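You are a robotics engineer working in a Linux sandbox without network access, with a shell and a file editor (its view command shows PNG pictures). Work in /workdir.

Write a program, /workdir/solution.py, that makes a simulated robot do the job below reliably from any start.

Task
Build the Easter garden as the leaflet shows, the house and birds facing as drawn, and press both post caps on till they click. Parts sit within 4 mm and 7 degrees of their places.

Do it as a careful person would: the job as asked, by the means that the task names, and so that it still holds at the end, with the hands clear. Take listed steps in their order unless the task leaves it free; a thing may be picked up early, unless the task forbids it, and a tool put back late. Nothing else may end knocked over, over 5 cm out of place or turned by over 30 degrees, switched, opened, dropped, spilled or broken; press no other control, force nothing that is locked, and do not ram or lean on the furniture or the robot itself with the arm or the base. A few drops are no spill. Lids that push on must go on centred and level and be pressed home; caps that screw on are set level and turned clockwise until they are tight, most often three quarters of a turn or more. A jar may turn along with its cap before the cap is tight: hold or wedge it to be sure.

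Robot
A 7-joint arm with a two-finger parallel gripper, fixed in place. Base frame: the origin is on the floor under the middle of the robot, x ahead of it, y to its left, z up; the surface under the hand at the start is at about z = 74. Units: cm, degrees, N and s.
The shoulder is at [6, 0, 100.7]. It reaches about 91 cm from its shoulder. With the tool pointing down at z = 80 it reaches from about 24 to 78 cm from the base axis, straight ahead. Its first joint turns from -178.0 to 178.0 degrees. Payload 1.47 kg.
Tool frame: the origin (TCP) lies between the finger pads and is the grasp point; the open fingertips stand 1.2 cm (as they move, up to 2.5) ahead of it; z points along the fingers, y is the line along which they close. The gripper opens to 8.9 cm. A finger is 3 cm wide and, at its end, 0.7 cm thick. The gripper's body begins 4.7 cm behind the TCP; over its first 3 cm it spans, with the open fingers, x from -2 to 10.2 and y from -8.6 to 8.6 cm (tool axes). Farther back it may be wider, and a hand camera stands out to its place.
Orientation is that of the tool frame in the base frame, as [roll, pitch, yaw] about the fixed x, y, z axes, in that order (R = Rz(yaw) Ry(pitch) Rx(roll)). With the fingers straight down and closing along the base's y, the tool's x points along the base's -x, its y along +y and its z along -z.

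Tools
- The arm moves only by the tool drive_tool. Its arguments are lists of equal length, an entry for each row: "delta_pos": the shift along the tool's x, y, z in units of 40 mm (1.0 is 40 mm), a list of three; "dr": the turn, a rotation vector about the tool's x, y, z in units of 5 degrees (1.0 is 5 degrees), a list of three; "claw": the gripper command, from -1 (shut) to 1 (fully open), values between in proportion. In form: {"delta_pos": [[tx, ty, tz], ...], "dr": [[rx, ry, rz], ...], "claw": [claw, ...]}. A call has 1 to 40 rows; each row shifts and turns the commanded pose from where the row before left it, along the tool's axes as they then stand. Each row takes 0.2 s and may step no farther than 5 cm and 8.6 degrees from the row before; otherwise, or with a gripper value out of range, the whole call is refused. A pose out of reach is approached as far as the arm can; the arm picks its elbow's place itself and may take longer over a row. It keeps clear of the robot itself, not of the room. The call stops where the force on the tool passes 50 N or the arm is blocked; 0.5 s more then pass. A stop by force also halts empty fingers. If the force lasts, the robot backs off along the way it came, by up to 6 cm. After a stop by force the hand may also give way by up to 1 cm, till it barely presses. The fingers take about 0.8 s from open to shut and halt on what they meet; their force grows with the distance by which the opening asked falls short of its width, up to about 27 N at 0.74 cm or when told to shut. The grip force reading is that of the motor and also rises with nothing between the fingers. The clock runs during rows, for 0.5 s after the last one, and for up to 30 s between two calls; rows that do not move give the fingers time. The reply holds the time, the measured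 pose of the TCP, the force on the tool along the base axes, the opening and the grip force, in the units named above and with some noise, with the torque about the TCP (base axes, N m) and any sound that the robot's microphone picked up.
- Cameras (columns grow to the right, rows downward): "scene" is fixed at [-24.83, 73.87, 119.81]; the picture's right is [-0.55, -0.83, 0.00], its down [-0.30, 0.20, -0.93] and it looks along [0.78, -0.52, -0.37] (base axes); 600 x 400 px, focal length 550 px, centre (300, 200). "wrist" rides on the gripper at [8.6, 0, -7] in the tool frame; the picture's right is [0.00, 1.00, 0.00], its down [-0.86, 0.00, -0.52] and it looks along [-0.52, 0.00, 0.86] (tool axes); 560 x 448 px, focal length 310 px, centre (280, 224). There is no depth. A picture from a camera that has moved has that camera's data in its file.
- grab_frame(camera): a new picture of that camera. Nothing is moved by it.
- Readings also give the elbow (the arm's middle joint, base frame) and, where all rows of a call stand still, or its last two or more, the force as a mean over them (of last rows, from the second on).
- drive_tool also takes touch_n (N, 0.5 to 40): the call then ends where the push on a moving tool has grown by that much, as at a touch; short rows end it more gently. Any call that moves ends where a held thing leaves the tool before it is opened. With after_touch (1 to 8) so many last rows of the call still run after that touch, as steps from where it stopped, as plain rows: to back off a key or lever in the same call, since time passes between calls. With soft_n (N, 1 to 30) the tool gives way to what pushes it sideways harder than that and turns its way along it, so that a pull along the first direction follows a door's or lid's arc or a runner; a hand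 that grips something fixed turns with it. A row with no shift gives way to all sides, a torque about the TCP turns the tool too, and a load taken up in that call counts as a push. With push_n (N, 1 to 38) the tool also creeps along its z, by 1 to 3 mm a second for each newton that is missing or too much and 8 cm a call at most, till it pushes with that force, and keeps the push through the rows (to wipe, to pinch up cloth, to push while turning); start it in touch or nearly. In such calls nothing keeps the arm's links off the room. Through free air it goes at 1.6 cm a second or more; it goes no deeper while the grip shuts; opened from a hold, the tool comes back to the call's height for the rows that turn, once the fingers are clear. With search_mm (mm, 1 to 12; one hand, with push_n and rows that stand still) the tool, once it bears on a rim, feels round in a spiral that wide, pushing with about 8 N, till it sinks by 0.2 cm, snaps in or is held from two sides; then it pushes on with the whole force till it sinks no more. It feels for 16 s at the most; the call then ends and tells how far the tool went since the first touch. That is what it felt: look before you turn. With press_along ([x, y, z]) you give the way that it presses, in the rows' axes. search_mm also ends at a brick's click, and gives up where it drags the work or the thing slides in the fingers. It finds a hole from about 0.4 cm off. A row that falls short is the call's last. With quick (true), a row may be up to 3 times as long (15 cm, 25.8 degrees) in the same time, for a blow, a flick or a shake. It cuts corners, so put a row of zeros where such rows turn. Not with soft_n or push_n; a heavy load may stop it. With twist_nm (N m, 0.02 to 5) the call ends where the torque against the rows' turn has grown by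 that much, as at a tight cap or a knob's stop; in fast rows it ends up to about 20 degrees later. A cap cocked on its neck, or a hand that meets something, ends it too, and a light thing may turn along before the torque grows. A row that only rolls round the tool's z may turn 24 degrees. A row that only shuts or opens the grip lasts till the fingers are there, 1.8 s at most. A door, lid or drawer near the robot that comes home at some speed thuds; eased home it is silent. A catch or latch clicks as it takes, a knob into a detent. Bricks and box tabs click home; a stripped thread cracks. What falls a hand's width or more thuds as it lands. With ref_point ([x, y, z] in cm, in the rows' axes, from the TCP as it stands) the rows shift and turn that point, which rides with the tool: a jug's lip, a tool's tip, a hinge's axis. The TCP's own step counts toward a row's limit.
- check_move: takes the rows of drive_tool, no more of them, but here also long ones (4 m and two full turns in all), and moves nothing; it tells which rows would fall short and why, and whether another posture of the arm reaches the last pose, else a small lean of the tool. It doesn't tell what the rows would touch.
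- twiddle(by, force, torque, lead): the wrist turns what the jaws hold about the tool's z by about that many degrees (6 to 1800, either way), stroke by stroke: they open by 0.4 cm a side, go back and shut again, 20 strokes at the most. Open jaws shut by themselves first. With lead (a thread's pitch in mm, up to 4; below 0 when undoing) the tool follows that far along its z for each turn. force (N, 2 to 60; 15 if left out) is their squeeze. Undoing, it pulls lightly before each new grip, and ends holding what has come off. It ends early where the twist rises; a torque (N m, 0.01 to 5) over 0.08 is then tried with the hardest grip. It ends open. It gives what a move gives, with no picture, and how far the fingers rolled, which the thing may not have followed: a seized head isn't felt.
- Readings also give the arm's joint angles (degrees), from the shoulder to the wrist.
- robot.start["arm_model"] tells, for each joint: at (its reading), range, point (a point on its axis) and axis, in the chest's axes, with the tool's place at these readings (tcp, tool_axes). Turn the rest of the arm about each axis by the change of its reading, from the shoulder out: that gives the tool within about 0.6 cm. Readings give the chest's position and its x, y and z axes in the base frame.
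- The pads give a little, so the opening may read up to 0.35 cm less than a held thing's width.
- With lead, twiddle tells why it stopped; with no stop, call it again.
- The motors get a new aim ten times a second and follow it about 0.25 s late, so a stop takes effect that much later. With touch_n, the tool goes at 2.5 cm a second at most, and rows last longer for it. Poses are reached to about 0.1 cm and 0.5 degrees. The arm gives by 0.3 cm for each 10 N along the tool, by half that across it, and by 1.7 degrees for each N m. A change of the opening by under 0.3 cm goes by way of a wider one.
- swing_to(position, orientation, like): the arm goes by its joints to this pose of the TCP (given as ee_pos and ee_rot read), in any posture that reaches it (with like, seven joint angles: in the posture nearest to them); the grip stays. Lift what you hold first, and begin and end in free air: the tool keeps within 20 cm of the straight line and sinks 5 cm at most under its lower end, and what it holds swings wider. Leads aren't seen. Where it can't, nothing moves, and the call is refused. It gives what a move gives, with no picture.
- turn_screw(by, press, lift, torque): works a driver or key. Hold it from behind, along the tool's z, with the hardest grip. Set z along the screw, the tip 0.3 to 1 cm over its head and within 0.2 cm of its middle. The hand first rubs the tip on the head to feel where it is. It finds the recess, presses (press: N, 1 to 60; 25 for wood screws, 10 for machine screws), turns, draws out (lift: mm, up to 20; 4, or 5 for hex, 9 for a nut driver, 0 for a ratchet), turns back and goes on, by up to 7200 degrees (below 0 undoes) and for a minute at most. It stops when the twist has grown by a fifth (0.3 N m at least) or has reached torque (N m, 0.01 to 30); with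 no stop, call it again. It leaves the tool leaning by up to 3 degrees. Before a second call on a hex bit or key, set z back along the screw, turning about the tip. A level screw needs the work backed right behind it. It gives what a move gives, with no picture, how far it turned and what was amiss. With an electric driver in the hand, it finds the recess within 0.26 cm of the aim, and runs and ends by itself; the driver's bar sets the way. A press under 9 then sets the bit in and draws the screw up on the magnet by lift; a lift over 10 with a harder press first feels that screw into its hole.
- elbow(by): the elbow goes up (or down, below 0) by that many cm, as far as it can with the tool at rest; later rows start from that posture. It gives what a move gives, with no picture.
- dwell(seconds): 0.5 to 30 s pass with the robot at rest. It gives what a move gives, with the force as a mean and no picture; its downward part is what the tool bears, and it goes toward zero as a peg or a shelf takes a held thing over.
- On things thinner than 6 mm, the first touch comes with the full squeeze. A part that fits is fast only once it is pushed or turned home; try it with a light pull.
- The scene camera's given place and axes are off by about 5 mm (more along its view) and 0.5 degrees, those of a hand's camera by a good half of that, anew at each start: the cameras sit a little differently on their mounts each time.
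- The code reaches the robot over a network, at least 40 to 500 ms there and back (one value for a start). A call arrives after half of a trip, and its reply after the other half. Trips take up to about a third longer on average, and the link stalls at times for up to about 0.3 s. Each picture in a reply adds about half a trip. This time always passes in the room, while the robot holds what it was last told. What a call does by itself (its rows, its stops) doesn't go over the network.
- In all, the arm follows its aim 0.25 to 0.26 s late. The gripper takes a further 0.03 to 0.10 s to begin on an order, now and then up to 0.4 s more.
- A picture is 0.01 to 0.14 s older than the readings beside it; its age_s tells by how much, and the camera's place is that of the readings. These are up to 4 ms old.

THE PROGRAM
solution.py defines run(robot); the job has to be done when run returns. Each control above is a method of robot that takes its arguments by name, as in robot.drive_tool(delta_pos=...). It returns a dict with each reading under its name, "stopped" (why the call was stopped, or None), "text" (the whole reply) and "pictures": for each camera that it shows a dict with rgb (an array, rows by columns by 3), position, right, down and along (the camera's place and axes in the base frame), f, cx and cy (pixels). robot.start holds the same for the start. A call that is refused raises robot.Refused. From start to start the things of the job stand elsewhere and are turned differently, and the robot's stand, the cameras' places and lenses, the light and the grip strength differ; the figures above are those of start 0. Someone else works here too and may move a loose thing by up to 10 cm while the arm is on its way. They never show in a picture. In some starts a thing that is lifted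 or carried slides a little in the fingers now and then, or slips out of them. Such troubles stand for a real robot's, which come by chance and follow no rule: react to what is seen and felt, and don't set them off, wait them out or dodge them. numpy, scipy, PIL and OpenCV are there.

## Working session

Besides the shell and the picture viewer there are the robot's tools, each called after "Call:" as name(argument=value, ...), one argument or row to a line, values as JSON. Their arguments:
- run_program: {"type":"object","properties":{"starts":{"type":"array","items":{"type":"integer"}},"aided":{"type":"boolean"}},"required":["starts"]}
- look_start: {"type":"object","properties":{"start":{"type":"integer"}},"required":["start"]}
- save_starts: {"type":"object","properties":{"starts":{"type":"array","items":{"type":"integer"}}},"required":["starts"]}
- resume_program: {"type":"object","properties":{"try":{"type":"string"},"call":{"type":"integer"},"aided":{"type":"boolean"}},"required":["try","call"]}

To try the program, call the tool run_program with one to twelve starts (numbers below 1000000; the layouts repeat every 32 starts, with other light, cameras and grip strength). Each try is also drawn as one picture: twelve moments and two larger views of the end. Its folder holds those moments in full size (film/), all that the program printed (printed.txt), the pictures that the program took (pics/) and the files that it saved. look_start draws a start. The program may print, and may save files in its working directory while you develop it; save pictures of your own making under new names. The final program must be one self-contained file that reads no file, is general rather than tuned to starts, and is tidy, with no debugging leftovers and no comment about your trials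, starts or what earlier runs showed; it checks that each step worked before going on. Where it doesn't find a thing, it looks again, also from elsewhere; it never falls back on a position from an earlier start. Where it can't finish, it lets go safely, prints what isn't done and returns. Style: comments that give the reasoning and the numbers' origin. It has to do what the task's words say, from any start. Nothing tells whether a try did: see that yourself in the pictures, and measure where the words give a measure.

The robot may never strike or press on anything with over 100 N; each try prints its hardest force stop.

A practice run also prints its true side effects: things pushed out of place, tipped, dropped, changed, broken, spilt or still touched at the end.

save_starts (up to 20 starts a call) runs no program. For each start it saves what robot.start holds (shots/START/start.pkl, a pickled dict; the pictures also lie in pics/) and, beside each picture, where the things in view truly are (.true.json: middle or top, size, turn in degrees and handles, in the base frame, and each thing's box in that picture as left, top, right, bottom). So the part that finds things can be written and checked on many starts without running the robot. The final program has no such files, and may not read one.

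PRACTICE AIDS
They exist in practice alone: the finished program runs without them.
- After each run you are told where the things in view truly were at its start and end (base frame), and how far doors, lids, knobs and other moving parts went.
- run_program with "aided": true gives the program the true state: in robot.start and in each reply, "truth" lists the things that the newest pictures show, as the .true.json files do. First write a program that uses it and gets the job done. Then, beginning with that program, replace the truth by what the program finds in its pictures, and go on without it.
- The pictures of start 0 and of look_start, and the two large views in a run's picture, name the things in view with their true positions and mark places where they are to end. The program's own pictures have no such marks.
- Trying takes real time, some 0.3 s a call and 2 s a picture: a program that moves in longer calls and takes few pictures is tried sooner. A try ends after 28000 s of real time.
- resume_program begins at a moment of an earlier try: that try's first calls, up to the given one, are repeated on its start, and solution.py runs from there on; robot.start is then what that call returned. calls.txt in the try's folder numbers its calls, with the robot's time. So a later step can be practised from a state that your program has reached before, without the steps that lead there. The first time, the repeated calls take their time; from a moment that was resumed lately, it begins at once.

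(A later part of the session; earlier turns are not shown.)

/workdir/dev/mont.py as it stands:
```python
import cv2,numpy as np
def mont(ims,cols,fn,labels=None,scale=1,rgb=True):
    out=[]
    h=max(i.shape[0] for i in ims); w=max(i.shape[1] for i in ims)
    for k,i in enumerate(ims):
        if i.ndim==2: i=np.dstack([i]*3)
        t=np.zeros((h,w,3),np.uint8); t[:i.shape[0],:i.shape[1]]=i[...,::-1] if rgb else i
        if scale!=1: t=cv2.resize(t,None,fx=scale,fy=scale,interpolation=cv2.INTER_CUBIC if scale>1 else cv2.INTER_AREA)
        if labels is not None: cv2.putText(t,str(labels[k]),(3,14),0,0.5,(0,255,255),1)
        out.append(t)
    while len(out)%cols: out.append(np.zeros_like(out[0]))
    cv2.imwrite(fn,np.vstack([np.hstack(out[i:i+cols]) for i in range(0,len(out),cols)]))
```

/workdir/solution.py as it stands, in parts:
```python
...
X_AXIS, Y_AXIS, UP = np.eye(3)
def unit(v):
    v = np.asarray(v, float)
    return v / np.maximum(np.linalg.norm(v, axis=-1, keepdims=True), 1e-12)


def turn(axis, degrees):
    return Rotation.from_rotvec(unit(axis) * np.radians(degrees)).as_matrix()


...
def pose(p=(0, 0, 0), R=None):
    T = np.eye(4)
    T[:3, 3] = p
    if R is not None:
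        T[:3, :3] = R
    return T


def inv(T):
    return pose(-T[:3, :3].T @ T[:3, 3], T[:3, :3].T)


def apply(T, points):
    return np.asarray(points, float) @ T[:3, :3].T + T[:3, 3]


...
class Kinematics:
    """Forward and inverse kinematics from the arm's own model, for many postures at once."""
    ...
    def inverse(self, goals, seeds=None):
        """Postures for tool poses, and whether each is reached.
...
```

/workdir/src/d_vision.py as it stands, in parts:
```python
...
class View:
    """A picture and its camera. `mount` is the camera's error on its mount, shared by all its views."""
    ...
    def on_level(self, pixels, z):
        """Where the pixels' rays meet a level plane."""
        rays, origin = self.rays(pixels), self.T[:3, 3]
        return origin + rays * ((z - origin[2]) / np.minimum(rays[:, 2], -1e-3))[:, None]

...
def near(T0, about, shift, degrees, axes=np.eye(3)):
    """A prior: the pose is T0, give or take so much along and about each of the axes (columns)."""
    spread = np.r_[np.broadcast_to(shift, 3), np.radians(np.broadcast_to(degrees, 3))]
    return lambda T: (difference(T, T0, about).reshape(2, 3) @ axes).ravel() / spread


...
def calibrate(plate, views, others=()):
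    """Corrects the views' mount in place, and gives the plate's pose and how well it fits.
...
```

View /workdir/v/a.png

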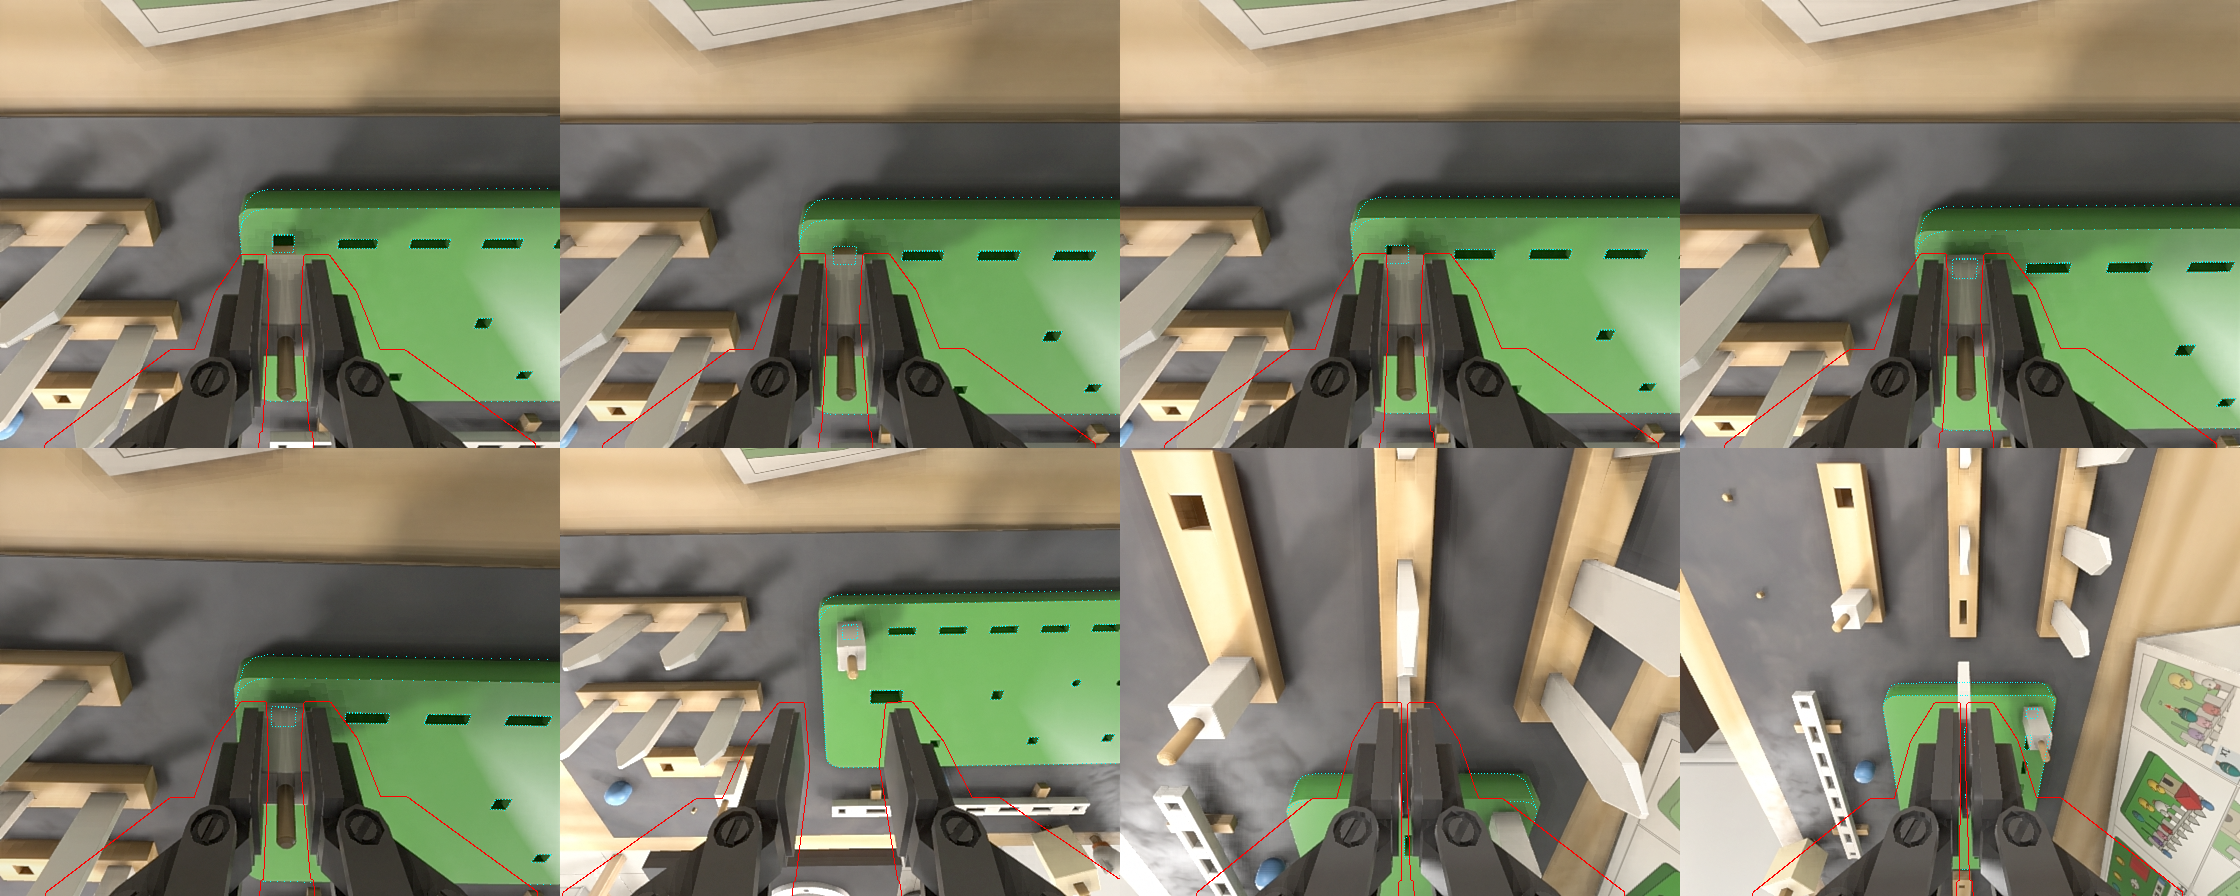

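```bash
cd /workdir; cat > src/f_arm.py <<'EOF'


# ---------------------------------------------------------------------------------------------
# Moving the arm
# ---------------------------------------------------------------------------------------------

class Arm:
    """The robot's controls in terms of poses. Rows add to the commanded pose, so that is kept as `aim`."""

    WIDEST = 8.88
    GIVE = np.array([0.015, 0.015, 0.03])  # cm per N across and along the tool

    def __init__(self, robot):
        self.robot, self.kinematics = robot, Kinematics(robot.start)
        self.read(robot.start)
        self.aim, self.asked_gap, self.mount = self.T, self.gap, np.eye(4)
        self.camera = inv(self.T) @ View(robot.start["pictures"]["wrist"], self.mount).T

    def read(self, reply):
        self.T = pose(reply["ee_pos"], Rotation.from_euler("xyz", reply["ee_rot"], degrees=True).as_matrix())
        self.q, self.force = np.array(reply["joint angles"], float), np.array(reply["force"], float)
        self.gap, self.squeeze = reply["finger_gap"], reply["grasp_force"]
        self.stopped, self.text = reply["stopped"], reply["text"]

    def swing(self, T, q):
        self.read(self.robot.swing_to(position=T[:3, 3].tolist(), like=q.tolist(),
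                                      orientation=Rotation.from_matrix(T[:3, :3]).as_euler("xyz", degrees=True).tolist()))
        self.aim = self.T if self.stopped else T

    def drive(self, shifts, turns, **options):
        """Rows in cm and degrees."""
        claw = float(np.clip(2 * self.asked_gap / self.WIDEST - 1, -1, 1))
        self.read(self.robot.drive_tool(delta_pos=(np.array(shifts) / 4).tolist(), dr=(np.array(turns) / 5).tolist(),
                                        claw=[claw] * len(shifts), **options))
        if self.stopped or "push_n" in options:
            load = self.force @ self.T[:3, :3] * (np.linalg.norm(self.force) > 3)
            self.aim = self.T @ pose(-self.GIVE * load)

    def line(self, T, step=1.5, **options):
        """Goes straight to T in rows of `step` cm (0.2 s each)."""
        move = inv(self.aim) @ T
        twist = Rotation.from_matrix(move[:3, :3]).as_rotvec()
        rows = int(np.clip(np.ceil(max(np.linalg.norm(move[:3, 3]) / step, np.degrees(np.linalg.norm(twist)) / 4)), 1, 40))
        shifts = Rotation.from_rotvec(np.outer(np.arange(rows), -twist / rows)).apply(move[:3, 3] / rows)
        self.aim = T
        self.drive(shifts, [np.degrees(twist) / rows] * rows, **options)

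    def stay(self, rows, **options):
        self.drive(np.zeros((rows, 3)), np.zeros((rows, 3)), **options)

    def set_gap(self, gap):
        self.asked_gap = min(gap, self.WIDEST)
        self.stay(1)

    def look(self):
        return View(self.robot.grab_frame(camera="wrist")["pictures"]["wrist"], self.mount, self.T, self.gap)

    def looking(self, target, along, distance, top, lift=0.0):
        """The tool's pose for the camera to look at the target, the picture's top toward `top`.

        `lift` (degrees) puts the target above the picture's middle, away from the fingers.
        """
        right = unit(np.cross(along, top))
        axes = np.array([right, np.cross(along, right), along]).T @ turn(X_AXIS, -lift)
        return pose(target - distance * along, axes) @ inv(self.camera)
EOF
cat > src/e_find.py <<'EOF'


# ---------------------------------------------------------------------------------------------
# Finding things by their paint
# ---------------------------------------------------------------------------------------------

TABLE_Z = 74.0  # from the robot's sheet; the plate's fit gives the exact height


def green_patches(view):
    """The picture's green patches, largest first, as outlines at the height of the plate's top."""
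    hue, saturation, value = cv2.split(cv2.cvtColor(cv2.blur(view.rgb, (3, 3)), cv2.COLOR_RGB2HSV))
    green = ((hue > 38) & (hue < 78) & (saturation > 45) & (value > 35)).astype(np.uint8)
    contours, _ = cv2.findContours(cv2.morphologyEx(green, cv2.MORPH_OPEN, np.ones((3, 3))), cv2.RETR_EXTERNAL, cv2.CHAIN_APPROX_NONE)
    return [view.on_level(c[:, 0], TABLE_Z + MAT_THICKNESS + PLATE_TOP)[:, :2]
            for c in sorted(contours, key=cv2.contourArea, reverse=True)[:4] if cv2.contourArea(c) > 150]


def plate_in(view):
    """The plate's rough pose, if the picture shows all of it."""
    for patch in green_patches(view):
        corners = cv2.boxPoints(cv2.minAreaRect(patch.astype(np.float32)))
        short, long = sorted(np.diff(corners[:3], axis=0), key=np.linalg.norm)
        if abs(np.linalg.norm(long) - 28) < 2.5 and abs(np.linalg.norm(short) - 15) < 2.5:
            poses = [pose((*corners.mean(0), TABLE_Z + MAT_THICKNESS), turn(UP, np.degrees(np.arctan2(long[1], long[0])) + half))
                     for half in (0, 180)]
            # The outline fits either way round; the holes tell the back from the front.
            fits = [fit(PLATE, T, [view], near(T, PLATE.middle, 1, (0.1, 0.1, 3)), (8, 5, 3, 2)) for T in poses]
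            T, support = max(fits, key=lambda f: f[1])
            if support > 0.6:
                return T
    return None
EOF
cat > dev/t_survey.py <<'EOF'

import pickle
np.set_printoptions(precision=2,suppress=True,linewidth=200)
def run(robot):
    arm=Arm(robot); pics=[]
    def go(T):
        q,ok=arm.kinematics.inverse(T)
        if not ok[0]: print('no IK'); return False
        arm.swing(T,q[0]); return True
    def look(tag):
        o=robot.grab_frame(camera='wrist'); p=o['pictures']['wrist']
        pics.append(dict(pic=p,cam='wrist',T=arm.T,gap=arm.gap,tag=tag,truth=o.get('truth'))); return View(p,arm.mount,arm.T,arm.gap)
    sc=View(robot.start['pictures']['scene'],np.eye(4))
    c=green_patches(sc)[0].mean(0); p=np.r_[c,76.6]
    go(arm.looking(p,-UP,42,np.r_[c,0],8)); v=look('first'); plate=plate_in(v)
    K=plate@inv(PLATE_AT); vs=[v]
    for (u,w,d,dirn) in ((-32,12,36,(0,0)),(-4,16,24,(.7,.1)),(0,15,22,(0,.6)),(4,16,24,(-.7,.1)),(16,8,36,(0,0)),(34,3,36,(0,0)),(34,24,36,(0,0))):
        p=apply(K,(u,w,0)); along=K[:3,:3]@unit((*dirn,-1)); eye=p-d*along
        if go(arm.looking(p,along,d,np.r_[eye[:2],0],8)): vs.append(look('survey'))
    plate,s=calibrate(plate,vs); K=plate@inv(PLATE_AT)
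    print(K[:3,3],np.degrees(np.arctan2(K[1,0],K[0,0])).round(2),round(s,2),arm.mount[:3,3])
    pickle.dump(pics,open('log.pkl','wb')); pickle.dump((K,arm.mount),open('cal.pkl','wb'))
EOF
cat > dev/build.sh <<'EOF'
#!/bin/bash
cd /workdir; cat src/*.py "$@" > solution.py; python3 -m py_compile solution.py
EOF
chmod +x dev/build.sh; dev/build.sh dev/t_survey.py; cd dev; python3 -c "
from lib import *
for s in range(24):
    st=pickle.load(open(f'../shots/{s}/start.pkl','rb')); v=View(st['pictures']['scene'],np.eye(4))
    r=[t for f in glob.glob(f'../shots/{s}/pics/*.true.json') for t in json.load(open(f))['things'] if t['name']=='fence rail']
    c=green_patches(v)[0].mean(0)
    print(s,(inv(pose(r[0]['centre'],turn(UP,r[0]['yaw'])))@np.r_[c,0,1])[:2].round(1) if r else c,end='; ')
"
```

```text
0 [-3.7 15.8]; 1 [-3.1 15. ]; 2 [-3.4 14.6]; 3 [-6.7 10.2]; 4 [-3. 15.]; 5 [-0.6 13.6]; 6 [-3.4 13.5]; 7 [-2.3 14.4]; 8 [-1.9 14.5]; 9 [-2.1 15.5]; 10 [-3.6 14.8]; 11 [-5.4 14.2]; 12 [-5.3 14.6]; 13 [-0.5 15. ]; 14 [-2.8 14.6]; 15 [ 0.3 14.4]; 16 [-6.4 15.2]; 17 [-4.9 11.9]; 18 [-2.1 14.6]; 19 [ 1.8 17.3]; 20 [-1.  14.6]; 21 [-1.2 15.1]; 22 [ 1.1 12.5]; 23 [ 1.8 13.7]; 
```

Call:
run_program(
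  starts=[0,2,3,5,6,7,8,9,10,11],
)

```text
start 0: the program ran to its end; ended at 19 s after 16 calls; force stops 0; side effects: none; picture: runs/008_start0/film.png
truly, at the start (base frame, cm): fence picket middle [34.3, 60.5, 78.6], turned -45.0 degrees; fence picket middle [37.8, 56.9, 78.6], turned -45.0 degrees; fence picket middle [41.4, 53.4, 78.6], turned -45.0 degrees; fence picket middle [29.3, 55.5, 78.6], turned -45.0 degrees; fence picket middle [32.9, 52.0, 78.6], turned -45.0 degrees; fence picket middle [36.4, 48.4, 78.6], turned -45.0 degrees; fence post middle [25.8, 48.4, 78.0], turned -45.0 degrees; fence post middle [30.4, 43.8, 78.0], turned -45.0 degrees; fence rail middle [41.0, 24.0, 75.8], turned -45.0 degrees; hen house middle [64.6, -0.7, 78.0], turned 48.0 degrees; hen house roof middle [43.6, 9.4, 75.8], turned -44.0 degrees; wooden tulip middle [43.7, 15.3, 75.3], turned 45.0 degrees; wooden tulip middle [80.9, 27.0, 74.7], turned -96.0 degrees; wooden tulip middle [84.9, 15.1, 75.0], turned 133.0 degrees; wooden hen middle [53.9, 12.3, 77.7], turned 99.0 degrees; peg chick middle [51.4, -0.3, 76.7], turned -5.0 degrees
truly, at the end (base frame, cm): fence picket middle [34.3, 60.5, 78.6], turned -45.0 degrees; fence picket middle [37.8, 56.9, 78.6], turned -45.0 degrees; fence picket middle [41.4, 53.4, 78.6], turned -45.0 degrees; fence picket middle [29.3, 55.5, 78.6], turned -45.0 degrees; fence picket middle [32.9, 52.0, 78.6], turned -45.0 degrees; fence picket middle [36.4, 48.4, 78.6], turned -45.0 degrees; fence post middle [25.8, 48.4, 78.0], turned -45.0 degrees; fence post middle [30.4, 43.8, 78.0], turned -44.0 degrees; fence rail middle [41.0, 24.0, 75.8], turned -45.0 degrees; hen house middle [64.6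, -0.7, 78.0], turned 48.0 degrees; hen house roof middle [43.6, 9.4, 75.8], turned -44.0 degrees; wooden tulip middle [43.7, 15.3, 75.3], turned 45.0 degrees; wooden tulip middle [80.9, 27.0, 74.7], turned -96.0 degrees; wooden tulip middle [84.9, 15.1, 75.0], turned 133.0 degrees; wooden hen middle [54.2, 9.7, 76.7], turned 98.0 degrees; peg chick middle [51.4, -0.3, 76.7], turned -5.0 degrees
[40.96 24.1  74.59] -44.93 0.96 [-0.3   0.13  0.09]

start 2: the program ran to its end; ended at 23 s after 16 calls; force stops 1, the hardest at 50 N; side effects: none; picture: runs/008_start2/film.png
truly, at the start (base frame, cm): fence picket middle [23.7, 64.0, 78.6], turned -45.0 degrees; fence picket middle [27.2, 60.5, 78.6], turned -45.0 degrees; fence picket middle [30.8, 56.9, 78.6], turned -45.0 degrees; fence picket middle [18.7, 59.0, 78.6], turned -45.0 degrees; fence picket middle [22.3, 55.5, 78.6], turned -45.0 degrees; fence picket middle [25.8, 52.0, 78.6], turned -45.0 degrees; fence post middle [15.2, 52.0, 78.0], turned -45.0 degrees; fence post middle [19.8, 47.4, 78.0], turned -45.0 degrees; fence rail middle [30.4, 27.6, 75.8], turned -45.0 degrees; hen house middle [47.6, 18.5, 78.0], turned 132.0 degrees; hen house roof middle [46.6, 5.4, 76.0], turned -108.0 degrees; wooden tulip middle [37.1, 25.3, 75.3], turned -147.0 degrees; wooden tulip middle [70.8, 7.3, 74.7], turned 156.0 degrees; wooden tulip middle [73.5, 15.8, 75.1], turned -138.0 degrees; wooden hen middle [77.3, 31.3, 77.1], turned -178.0 degrees; peg chick middle [70.2, 26.8, 76.7], turned 144.0 degrees
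truly, at the end (base frame, cm): fence picket middle [23.2, 64.6, 78.6], turned -45.0 degrees; fence picket middle [26.7, 61.1, 78.6], turned -45.0 degrees; fence picket middle [30.3, 57.5, 78.6], turned -45.0 degrees; fence picket middle [18.3, 59.7, 78.6], turned -45.0 degrees; fence picket middle [21.8, 56.1, 78.6], turned -45.0 degrees; fence picket middle [25.3, 52.6, 78.6], turned -45.0 degrees; fence post middle [14.7, 52.6, 78.0], turned -45.0 degrees; fence post middle [19.3, 48.0, 78.0], turned -45.0 degrees; fence rail middle [29.9, 28.2, 75.8], turned -45.0 degrees; hen house middle [47.0, 19.0, 78.0], turned 132.0 degrees; hen house roof middle [46.1, 6.0, 76.0], turned -108.0 degrees; wooden tulip middle [36.6, 25.8, 75.3], turned -147.0 degrees; wooden tulip middle [70.8, 7.3, 74.7], turned 156.0 degrees; wooden tulip middle [73.0, 16.2, 75.1], turned -138.0 degrees; wooden hen middle [77.3, 31.3, 77.1], turned -178.0 degrees; peg chick middle [70.2, 26.8, 76.7], turned 144.0 degrees
[30.93 28.66 74.64] -45.08 0.89 [-0.18 -1.   -0.45]

start 3: the program ran to its end; ended at 20 s after 14 calls; force stops 0; side effects: none; picture: runs/008_start3/film.png
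truly, at the start (base frame, cm): fence picket middle [57.0, 23.5, 78.6], turned -90.0 degrees; fence picket middle [57.0, 18.5, 78.6], turned -90.0 degrees; fence picket middle [57.0, 13.5, 78.6], turned -90.0 degrees; fence picket middle [50.0, 23.5, 78.6], turned -90.0 degrees; fence picket middle [50.0, 18.5, 78.6], turned -90.0 degrees; fence picket middle [50.0, 13.5, 78.6], turned -90.0 degrees; fence post middle [42.5, 21.0, 78.0], turned -90.0 degrees; fence post middle [42.5, 14.5, 78.0], turned -90.0 degrees; fence rail middle [36.0, -7.0, 75.8], turned -90.0 degrees; hen house middle [50.4, -54.4, 77.4], turned -138.0 degrees; hen house roof middle [37.0, -37.9, 76.0], turned 90.0 degrees; wooden tulip middle [28.8, -40.1, 75.1], turned 124.0 degrees; wooden tulip middle [34.1, -44.7, 75.0], turned -6.0 degrees; wooden tulip middle [32.3, -16.6, 75.3], turned 11.0 degrees; wooden hen middle [46.9, -27.7, 75.9], turned 131.0 degrees; peg chick middle [61.9, -39.8, 77.3], turned 142.0 degrees
truly, at the end (base frame, cm): fence picket middle [57.0, 23.5, 78.6], turned -90.0 degrees; fence picket middle [57.0, 18.5, 78.6], turned -90.0 degrees; fence picket middle [57.0, 13.5, 78.6], turned -90.0 degrees; fence picket middle [50.0, 23.5, 78.6], turned -90.0 degrees; fence picket middle [50.0, 18.5, 78.6], turned -90.0 degrees; fence picket middle [50.0, 13.5, 78.6], turned -90.0 degrees; fence post middle [42.5, 21.0, 78.0], turned -90.0 degrees; fence post middle [42.5, 14.5, 78.0], turned -90.0 degrees; fence rail middle [36.0, -7.0, 75.8], turned -90.0 degrees; hen house middle [50.4, -54.4, 77.4], turned -138.0 degrees; hen house roof middle [37.0, -37.9, 76.0], turned 90.0 degrees; wooden tulip middle [28.8, -40.1, 75.1], turned 124.0 degrees; wooden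 tulip middle [34.1, -44.7, 75.0], turned -6.0 degrees; wooden tulip middle [32.3, -16.6, 75.3], turned 11.0 degrees; wooden hen middle [46.9, -27.7, 75.9], turned 131.0 degrees; peg chick middle [61.9, -39.8, 77.3], turned 142.0 degrees
no IK
[35.95 -6.99 74.64] -90.01 0.96 [-0.04 -0.03 -0.05]

start 5: the program ran to its end; ended at 23 s after 16 calls; force stops 0; side effects: none; picture: runs/008_start5/film.png
truly, at the start (base frame, cm): fence picket middle [57.0, 13.5, 78.6], turned -90.0 degrees; fence picket middle [57.0, 8.5, 78.6], turned -90.0 degrees; fence picket middle [57.0, 3.5, 78.6], turned -90.0 degrees; fence picket middle [50.0, 13.5, 78.6], turned -90.0 degrees; fence picket middle [50.0, 8.5, 78.6], turned -90.0 degrees; fence picket middle [50.0, 3.5, 78.6], turned -90.0 degrees; fence post middle [42.5, 11.0, 78.0], turned -90.0 degrees; fence post middle [42.5, 4.5, 78.0], turned -90.0 degrees; fence rail middle [36.0, -17.0, 75.8], turned -90.0 degrees; hen house middle [33.9, -48.7, 78.0], turned -157.0 degrees; hen house roof middle [30.0, -30.9, 76.0], turned -122.0 degrees; wooden tulip middle [63.0, -56.1, 74.7], turned 105.0 degrees; wooden tulip middle [43.7, -36.0, 75.3], turned -124.0 degrees; wooden tulip middle [44.9, -48.6, 75.3], turned 161.0 degrees; wooden hen middle [67.5, -42.4, 77.1], turned 116.0 degrees; peg chick middle [45.1, -62.8, 76.7], turned 56.0 degrees
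truly, at the end (base frame, cm): fence picket middle [57.0, 13.5, 78.6], turned -90.0 degrees; fence picket middle [57.0, 8.5, 78.6], turned -90.0 degrees; fence picket middle [57.0, 3.5, 78.6], turned -90.0 degrees; fence picket middle [50.0, 13.5, 78.6], turned -90.0 degrees; fence picket middle [50.0, 8.5, 78.6], turned -90.0 degrees; fence picket middle [50.0, 3.5, 78.6], turned -90.0 degrees; fence post middle [42.5, 11.0, 78.0], turned -90.0 degrees; fence post middle [42.5, 4.5, 78.0], turned -90.0 degrees; fence rail middle [36.0, -17.0, 75.8], turned -90.0 degrees; hen house middle [33.9, -48.7, 78.0], turned -157.0 degrees; hen house roof middle [30.0, -30.9, 76.0], turned -122.0 degrees; wooden tulip middle [63.0, -56.1, 74.7], turned 105.0 degrees; wooden tulip middle [43.7, -36.0, 75.3], turned -124.0 degrees; wooden tulip middle [44.9, -48.6, 75.3], turned 161.0 degrees; wooden hen middle [67.5, -42.4, 77.1], turned 116.0 degrees; peg chick middle [45.1, -62.8, 76.7], turned 56.0 degrees
[ 36.01 -16.93  74.62] -90.04 0.98 [ 0.02  0.22 -0.36]

start 6: the program ran to its end; ended at 29 s after 16 calls; force stops 0; side effects: none; picture: runs/008_start6/film.png
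truly, at the start (base frame, cm): fence picket middle [27.2, 60.5, 78.6], turned -45.0 degrees; fence picket middle [30.8, 56.9, 78.6], turned -45.0 degrees; fence picket middle [34.3, 53.4, 78.6], turned -45.0 degrees; fence picket middle [22.3, 55.5, 78.6], turned -45.0 degrees; fence picket middle [25.8, 52.0, 78.6], turned -45.0 degrees; fence picket middle [29.3, 48.4, 78.6], turned -45.0 degrees; fence post middle [18.7, 48.4, 78.0], turned -45.0 degrees; fence post middle [23.3, 43.8, 78.0], turned -45.0 degrees; fence rail middle [33.9, 24.0, 75.8], turned -45.0 degrees; hen house middle [55.4, -4.5, 78.0], turned 28.0 degrees; hen house roof middle [65.6, 0.8, 76.0], turned 90.0 degrees; wooden tulip middle [57.1, 9.3, 75.3], turned -42.0 degrees; wooden tulip middle [53.5, 5.3, 75.3], turned -162.0 degrees; wooden tulip middle [73.9, 28.7, 74.7], turned 13.0 degrees; wooden hen middle [83.6, 22.2, 77.1], turned 83.0 degrees; peg chick middle [37.3, 12.7, 77.3], turned 24.0 degrees
truly, at the end (base frame, cm): fence picket middle [26.8, 61.5, 78.6], turned -45.0 degrees; fence picket middle [30.4, 57.9, 78.6], turned -45.0 degrees; fence picket middle [33.9, 54.4, 78.6], turned -45.0 degrees; fence picket middle [21.8, 56.6, 78.6], turned -45.0 degrees; fence picket middle [25.4, 53.0, 78.6], turned -45.0 degrees; fence picket middle [28.9, 49.5, 78.6], turned -45.0 degrees; fence post middle [18.3, 49.5, 78.0], turned -45.0 degrees; fence post middle [22.8, 44.9, 78.0], turned -45.0 degrees; fence rail middle [33.4, 25.0, 75.8], turned -45.0 degrees; hen house middle [54.7, -3.6, 78.0], turned 28.0 degrees; hen house roof middle [64.9, 1.7, 76.0], turned 89.0 degrees; wooden tulip middle [56.6, 10.1, 75.3], turned -42.0 degrees; wooden tulip middle [52.9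, 6.2, 75.3], turned -162.0 degrees; wooden tulip middle [73.9, 28.7, 74.7], turned 13.0 degrees; wooden hen middle [83.6, 22.2, 77.1], turned 83.0 degrees; peg chick middle [36.6, 13.7, 77.3], turned 24.0 degrees
[34.45 24.57 75.08] -45.0 0.74 [ 0.33 -0.25 -0.22]

start 7: the program ran to its end; ended at 18 s after 16 calls; force stops 1, the hardest at 50 N; side effects: none; picture: runs/008_start7/film.png
truly, at the start (base frame, cm): fence picket middle [27.2, 60.5, 78.6], turned -45.0 degrees; fence picket middle [30.8, 56.9, 78.6], turned -45.0 degrees; fence picket middle [34.3, 53.4, 78.6], turned -45.0 degrees; fence picket middle [22.3, 55.5, 78.6], turned -45.0 degrees; fence picket middle [25.8, 52.0, 78.6], turned -45.0 degrees; fence picket middle [29.3, 48.4, 78.6], turned -45.0 degrees; fence post middle [18.7, 48.4, 78.0], turned -45.0 degrees; fence post middle [23.3, 43.8, 78.0], turned -45.0 degrees; fence rail middle [33.9, 24.0, 75.8], turned -45.0 degrees; hen house middle [47.9, 10.8, 78.0], turned -168.0 degrees; hen house roof middle [63.0, -0.6, 76.0], turned -109.0 degrees; wooden tulip middle [56.5, 3.6, 75.3], turned -19.0 degrees; wooden tulip middle [48.1, -3.9, 74.7], turned 81.0 degrees; wooden tulip middle [77.3, 25.4, 74.7], turned -115.0 degrees; wooden hen middle [81.4, 14.6, 77.1], turned -97.0 degrees; peg chick middle [78.1, 8.0, 76.7], turned -114.0 degrees
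truly, at the end (base frame, cm): fence picket middle [26.7, 60.9, 78.6], turned -45.0 degrees; fence picket middle [30.2, 57.4, 78.6], turned -45.0 degrees; fence picket middle [33.7, 53.8, 78.6], turned -45.0 degrees; fence picket middle [21.7, 56.0, 78.6], turned -45.0 degrees; fence picket middle [25.2, 52.4, 78.6], turned -45.0 degrees; fence picket middle [28.8, 48.9, 78.6], turned -45.0 degrees; fence post middle [18.2, 48.9, 78.0], turned -45.0 degrees; fence post middle [22.7, 44.3, 78.0], turned -46.0 degrees; fence rail middle [33.4, 24.5, 75.8], turned -45.0 degrees; hen house middle [47.3, 11.2, 78.0], turned -168.0 degrees; hen house roof middle [62.4, -0.2, 76.0], turned -109.0 degrees; wooden tulip middle [56.1, 3.9, 75.3], turned -19.0 degrees; wooden tulip middle [48.1, -3.9, 74.7], turned 81.0 degrees; wooden tulip middle [77.3, 25.4, 74.7], turned -115.0 degrees; wooden hen middle [81.4, 14.6, 77.1], turned -97.0 degrees; peg chick middle [78.1, 8.0, 76.7], turned -114.0 degrees
[34.22 24.97 74.7 ] -45.3 0.85 [-0.27 -1.02 -0.38]

start 8: the program ran to its end; ended at 20 s after 16 calls; force stops 0; side effects: none; picture: runs/008_start8/film.png
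truly, at the start (base frame, cm): fence picket middle [30.8, 56.9, 78.6], turned -45.0 degrees; fence picket middle [34.3, 53.4, 78.6], turned -45.0 degrees; fence picket middle [37.8, 49.9, 78.6], turned -45.0 degrees; fence picket middle [25.8, 52.0, 78.6], turned -45.0 degrees; fence picket middle [29.3, 48.4, 78.6], turned -45.0 degrees; fence picket middle [32.9, 44.9, 78.6], turned -45.0 degrees; fence post middle [22.3, 44.9, 78.0], turned -45.0 degrees; fence post middle [26.9, 40.3, 78.0], turned -45.0 degrees; fence rail middle [37.5, 20.5, 75.8], turned -45.0 degrees; hen house middle [64.5, -5.9, 78.0], turned 11.0 degrees; hen house roof middle [50.4, 5.0, 76.0], turned 31.0 degrees; wooden tulip middle [56.7, 15.4, 75.3], turned 168.0 degrees; wooden tulip middle [60.6, 14.0, 75.3], turned 28.0 degrees; wooden tulip middle [75.0, 21.5, 75.0], turned 125.0 degrees; wooden hen middle [34.3, 15.2, 77.7], turned 9.0 degrees; peg chick middle [56.2, -7.6, 77.3], turned 72.0 degrees
truly, at the end (base frame, cm): fence picket middle [30.7, 56.9, 78.6], turned -45.0 degrees; fence picket middle [34.3, 53.4, 78.6], turned -45.0 degrees; fence picket middle [37.8, 49.9, 78.6], turned -45.0 degrees; fence picket middle [25.8, 52.0, 78.6], turned -45.0 degrees; fence picket middle [29.3, 48.5, 78.6], turned -45.0 degrees; fence picket middle [32.8, 44.9, 78.6], turned -45.0 degrees; fence post middle [22.2, 44.9, 78.0], turned -45.0 degrees; fence post middle [26.8, 40.3, 78.0], turned -45.0 degrees; fence rail middle [37.4, 20.5, 75.8], turned -45.0 degrees; hen house middle [64.4, -5.9, 78.0], turned 11.0 degrees; hen house roof middle [50.4, 5.1, 76.0], turned 31.0 degrees; wooden tulip middle [56.7, 15.4, 75.3], turned 168.0 degrees; wooden tulip middle [60.5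, 14.0, 75.3], turned 28.0 degrees; wooden tulip middle [75.0, 21.5, 75.0], turned 125.0 degrees; wooden hen middle [34.3, 15.3, 77.7], turned 9.0 degrees; peg chick middle [56.1, -7.5, 77.3], turned 72.0 degrees
[37.5  20.55 74.63] -44.97 0.95 [-0.03  0.13  0.57]

start 9: the program ran to its end; ended at 22 s after 16 calls; force stops 0; side effects: none; picture: runs/008_start9/film.png
truly, at the start (base frame, cm): fence picket middle [37.8, 64.0, 78.6], turned -45.0 degrees; fence picket middle [41.4, 60.5, 78.6], turned -45.0 degrees; fence picket middle [44.9, 56.9, 78.6], turned -45.0 degrees; fence picket middle [32.9, 59.0, 78.6], turned -45.0 degrees; fence picket middle [36.4, 55.5, 78.6], turned -45.0 degrees; fence picket middle [40.0, 52.0, 78.6], turned -45.0 degrees; fence post middle [29.3, 52.0, 78.0], turned -45.0 degrees; fence post middle [33.9, 47.4, 78.0], turned -45.0 degrees; fence rail middle [44.5, 27.6, 75.8], turned -45.0 degrees; hen house middle [76.7, -4.3, 76.0], turned -122.0 degrees; hen house roof middle [55.5, 9.8, 76.0], turned 106.0 degrees; wooden tulip middle [82.8, 28.4, 74.7], turned 52.0 degrees; wooden tulip middle [73.4, 10.7, 75.3], turned 48.0 degrees; wooden tulip middle [74.9, 32.0, 75.3], turned -96.0 degrees; wooden hen middle [77.0, 22.3, 77.7], turned -171.0 degrees; peg chick middle [48.3, 14.7, 77.3], turned -80.0 degrees
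truly, at the end (base frame, cm): fence picket middle [37.8, 64.0, 78.6], turned -45.0 degrees; fence picket middle [41.4, 60.5, 78.6], turned -45.0 degrees; fence picket middle [44.9, 56.9, 78.6], turned -45.0 degrees; fence picket middle [32.9, 59.0, 78.6], turned -45.0 degrees; fence picket middle [36.4, 55.5, 78.6], turned -45.0 degrees; fence picket middle [40.0, 52.0, 78.6], turned -45.0 degrees; fence post middle [29.3, 52.0, 78.0], turned -45.0 degrees; fence post middle [33.9, 47.4, 78.0], turned -45.0 degrees; fence rail middle [44.5, 27.6, 75.8], turned -45.0 degrees; hen house middle [76.7, -4.3, 76.0], turned -122.0 degrees; hen house roof middle [55.5, 9.8, 76.0], turned 106.0 degrees; wooden tulip middle [82.8, 28.4, 74.7], turned 52.0 degrees; wooden tulip middle [73.4, 10.7, 75.3], turned 48.0 degrees; wooden tulip middle [74.9, 32.0, 75.3], turned -96.0 degrees; wooden hen middle [77.0, 22.3, 77.7], turned -171.0 degrees; peg chick middle [48.3, 14.7, 77.3], turned -80.0 degrees
[44.58 27.66 74.6 ] -45.05 0.96 [-0.05  0.06  0.12]

start 10: the program ran to its end; ended at 17 s after 14 calls; force stops 0; side effects: none; picture: runs/008_start10/film.png
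truly, at the start (base frame, cm): fence picket middle [52.0, 18.5, 78.6], turned -90.0 degrees; fence picket middle [52.0, 13.5, 78.6], turned -90.0 degrees; fence picket middle [52.0, 8.5, 78.6], turned -90.0 degrees; fence picket middle [45.0, 18.5, 78.6], turned -90.0 degrees; fence picket middle [45.0, 13.5, 78.6], turned -90.0 degrees; fence picket middle [45.0, 8.5, 78.6], turned -90.0 degrees; fence post middle [37.5, 16.0, 78.0], turned -90.0 degrees; fence post middle [37.5, 9.5, 78.0], turned -90.0 degrees; fence rail middle [31.0, -12.0, 75.8], turned -90.0 degrees; hen house middle [30.5, -44.0, 78.0], turned 169.0 degrees; hen house roof middle [40.5, -48.3, 76.0], turned -180.0 degrees; wooden tulip middle [48.9, -51.1, 75.0], turned 36.0 degrees; wooden tulip middle [49.7, -41.1, 75.3], turned -19.0 degrees; wooden tulip middle [38.7, -38.7, 75.3], turned 100.0 degrees; wooden hen middle [25.6, -16.7, 77.7], turned 0.0 degrees; peg chick middle [30.0, -50.2, 77.3], turned 20.0 degrees
truly, at the end (base frame, cm): fence picket middle [52.0, 18.5, 78.6], turned -90.0 degrees; fence picket middle [52.0, 13.5, 78.6], turned -90.0 degrees; fence picket middle [52.0, 8.5, 78.6], turned -90.0 degrees; fence picket middle [45.0, 18.5, 78.6], turned -90.0 degrees; fence picket middle [45.0, 13.5, 78.6], turned -90.0 degrees; fence picket middle [45.0, 8.5, 78.6], turned -90.0 degrees; fence post middle [37.5, 16.0, 78.0], turned -90.0 degrees; fence post middle [37.5, 9.5, 78.0], turned -90.0 degrees; fence rail middle [31.0, -12.0, 75.8], turned -90.0 degrees; hen house middle [30.5, -44.0, 78.0], turned 169.0 degrees; hen house roof middle [40.5, -48.3, 76.0], turned -180.0 degrees; wooden tulip middle [48.9, -51.1, 75.0], turned 36.0 degrees; wooden tulip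 middle [49.7, -41.1, 75.3], turned -19.0 degrees; wooden tulip middle [38.7, -38.7, 75.3], turned 100.0 degrees; wooden hen middle [25.6, -16.7, 77.7], turned 0.0 degrees; peg chick middle [30.0, -50.2, 77.3], turned 20.0 degrees
no IK
[ 30.89 -11.97  74.67] -90.06 0.94 [-0.24  0.1   0.44]

start 11: the program crashed; ended at 10 s after 7 calls; force stops 0; side effects: none; picture: runs/008_start11/film.png
truly, at the start (base frame, cm): fence picket middle [27.2, 60.5, 78.6], turned -45.0 degrees; fence picket middle [30.8, 56.9, 78.6], turned -45.0 degrees; fence picket middle [34.3, 53.4, 78.6], turned -45.0 degrees; fence picket middle [22.3, 55.5, 78.6], turned -45.0 degrees; fence picket middle [25.8, 52.0, 78.6], turned -45.0 degrees; fence picket middle [29.3, 48.4, 78.6], turned -45.0 degrees; fence post middle [18.7, 48.4, 78.0], turned -45.0 degrees; fence post middle [23.3, 43.8, 78.0], turned -45.0 degrees; fence rail middle [33.9, 24.0, 75.8], turned -45.0 degrees; hen house middle [54.7, 16.6, 78.0], turned -46.0 degrees; hen house roof middle [65.4, -2.6, 75.8], turned -101.0 degrees; wooden tulip middle [75.1, 11.6, 75.0], turned 17.0 degrees; wooden tulip middle [68.1, 14.2, 75.3], turned -127.0 degrees; wooden tulip middle [60.4, 8.4, 75.3], turned 87.0 degrees; wooden hen middle [56.6, -1.1, 77.7], turned -119.0 degrees; peg chick middle [39.4, 8.8, 77.3], turned -91.0 degrees
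truly, at the end (base frame, cm): fence picket middle [27.2, 60.5, 78.6], turned -45.0 degrees; fence picket middle [30.8, 56.9, 78.6], turned -45.0 degrees; fence picket middle [34.3, 53.4, 78.6], turned -45.0 degrees; fence picket middle [22.3, 55.5, 78.6], turned -45.0 degrees; fence picket middle [25.8, 52.0, 78.6], turned -45.0 degrees; fence picket middle [29.3, 48.4, 78.6], turned -45.0 degrees; fence post middle [18.7, 48.4, 78.0], turned -45.0 degrees; fence post middle [23.3, 43.8, 78.0], turned -45.0 degrees; fence rail middle [33.9, 24.0, 75.8], turned -45.0 degrees; hen house middle [54.7, 16.6, 78.0], turned -46.0 degrees; hen house roof middle [65.4, -2.6, 75.8], turned -101.0 degrees; wooden tulip middle [75.1, 11.6, 75.0], turned 17.0 degrees; wooden tulip middle [68.1, 14.2, 75.3], turned -127.0 degrees; wooden tulip middle [60.4, 8.4, 75.3], turned 87.0 degrees; wooden hen middle [56.6, -1.1, 77.7], turned -119.0 degrees; peg chick middle [39.4, 8.8, 77.3], turned -91.0 degrees
Traceback (most recent call last):
  File "solution.py", line 610, in run
    if go(arm.looking(p,along,d,np.r_[eye[:2],0],8)): vs.append(look('survey'))
       ~~^^^^^^^^^^^^^^^^^^^^^^^^^^^^^^^^^^^^^^^^^^^
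  File "solution.py", line 600, in go
    arm.swing(T,q[0]); return True
    ~~~~~~~~~^^^^^^^^
  File "solution.py", line 552, in swing
    self.read(self.robot.swing_to(position=T[:3, 3].tolist(), like=q.tolist(),
              ~~~~~~~~~~~~~~~~~~~^^^^^^^^^^^^^^^^^^^^^^^^^^^^^^^^^^^^^^^^^^^^^
Refused: it found no way there; nothing moved
```

View /workdir/runs/008_start2/film.png

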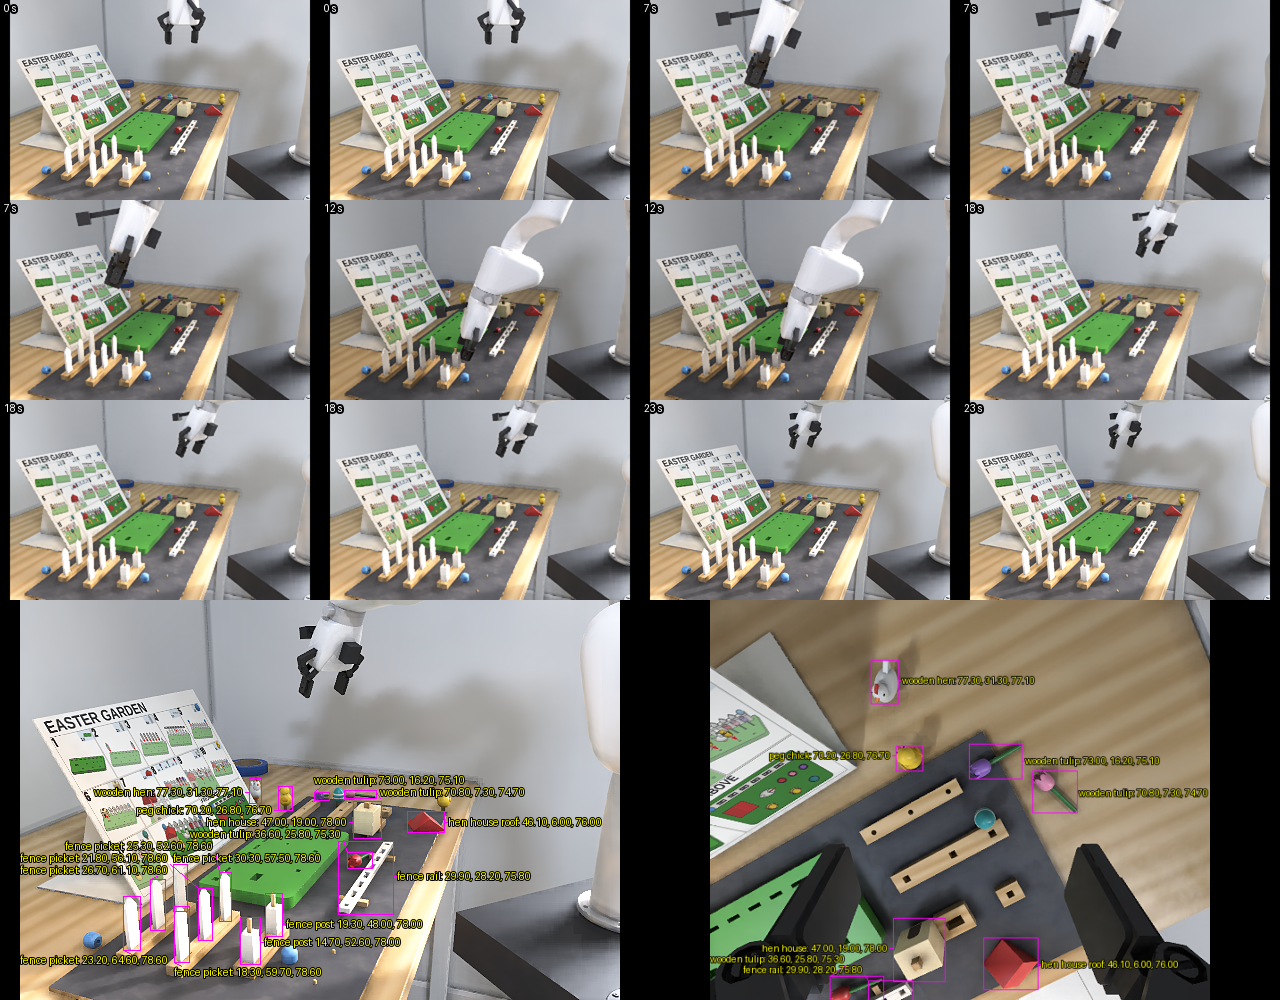

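```bash
cd /workdir; cat runs/008_start2/calls.txt | cut -c1-330; cat runs/008_start6/calls.txt | cut -c1-330 | grep swing; ls runs/008_start2 runs/008_start2/film
```

```text
1 3.8 s swing_to
2 4.1 s grab_frame
3 6.5 s swing_to
4 6.8 s grab_frame
5 9.8 s swing_to
6 10.1 s grab_frame
7 12.2 s swing_to
8 12.5 s grab_frame
9 15.5 s swing_to
10 15.8 s grab_frame
11 18.1 s swing_to
12 18.4 s grab_frame
13 19.9 s swing_to
14 20.2 s grab_frame
15 22.8 s swing_to
16 23.1 s grab_frame
1 3.2 s swing_to
3 6.6 s swing_to
5 10.6 s swing_to
7 14.6 s swing_to
9 19.3 s swing_to
11 22.4 s swing_to
13 24.9 s swing_to
15 28.3 s swing_to
runs/008_start2:
cal.pkl
calls.txt
film
film.png
log.pkl
pics
printed.txt
solution.py

runs/008_start2/film:
00_0s.png
01_0s.png
02_7s.png
03_7s.png
04_7s.png
05_12s.png
06_12s.png
07_18s.png
08_18s.png
09_18s.png
10_23s.png
11_23s.png
```

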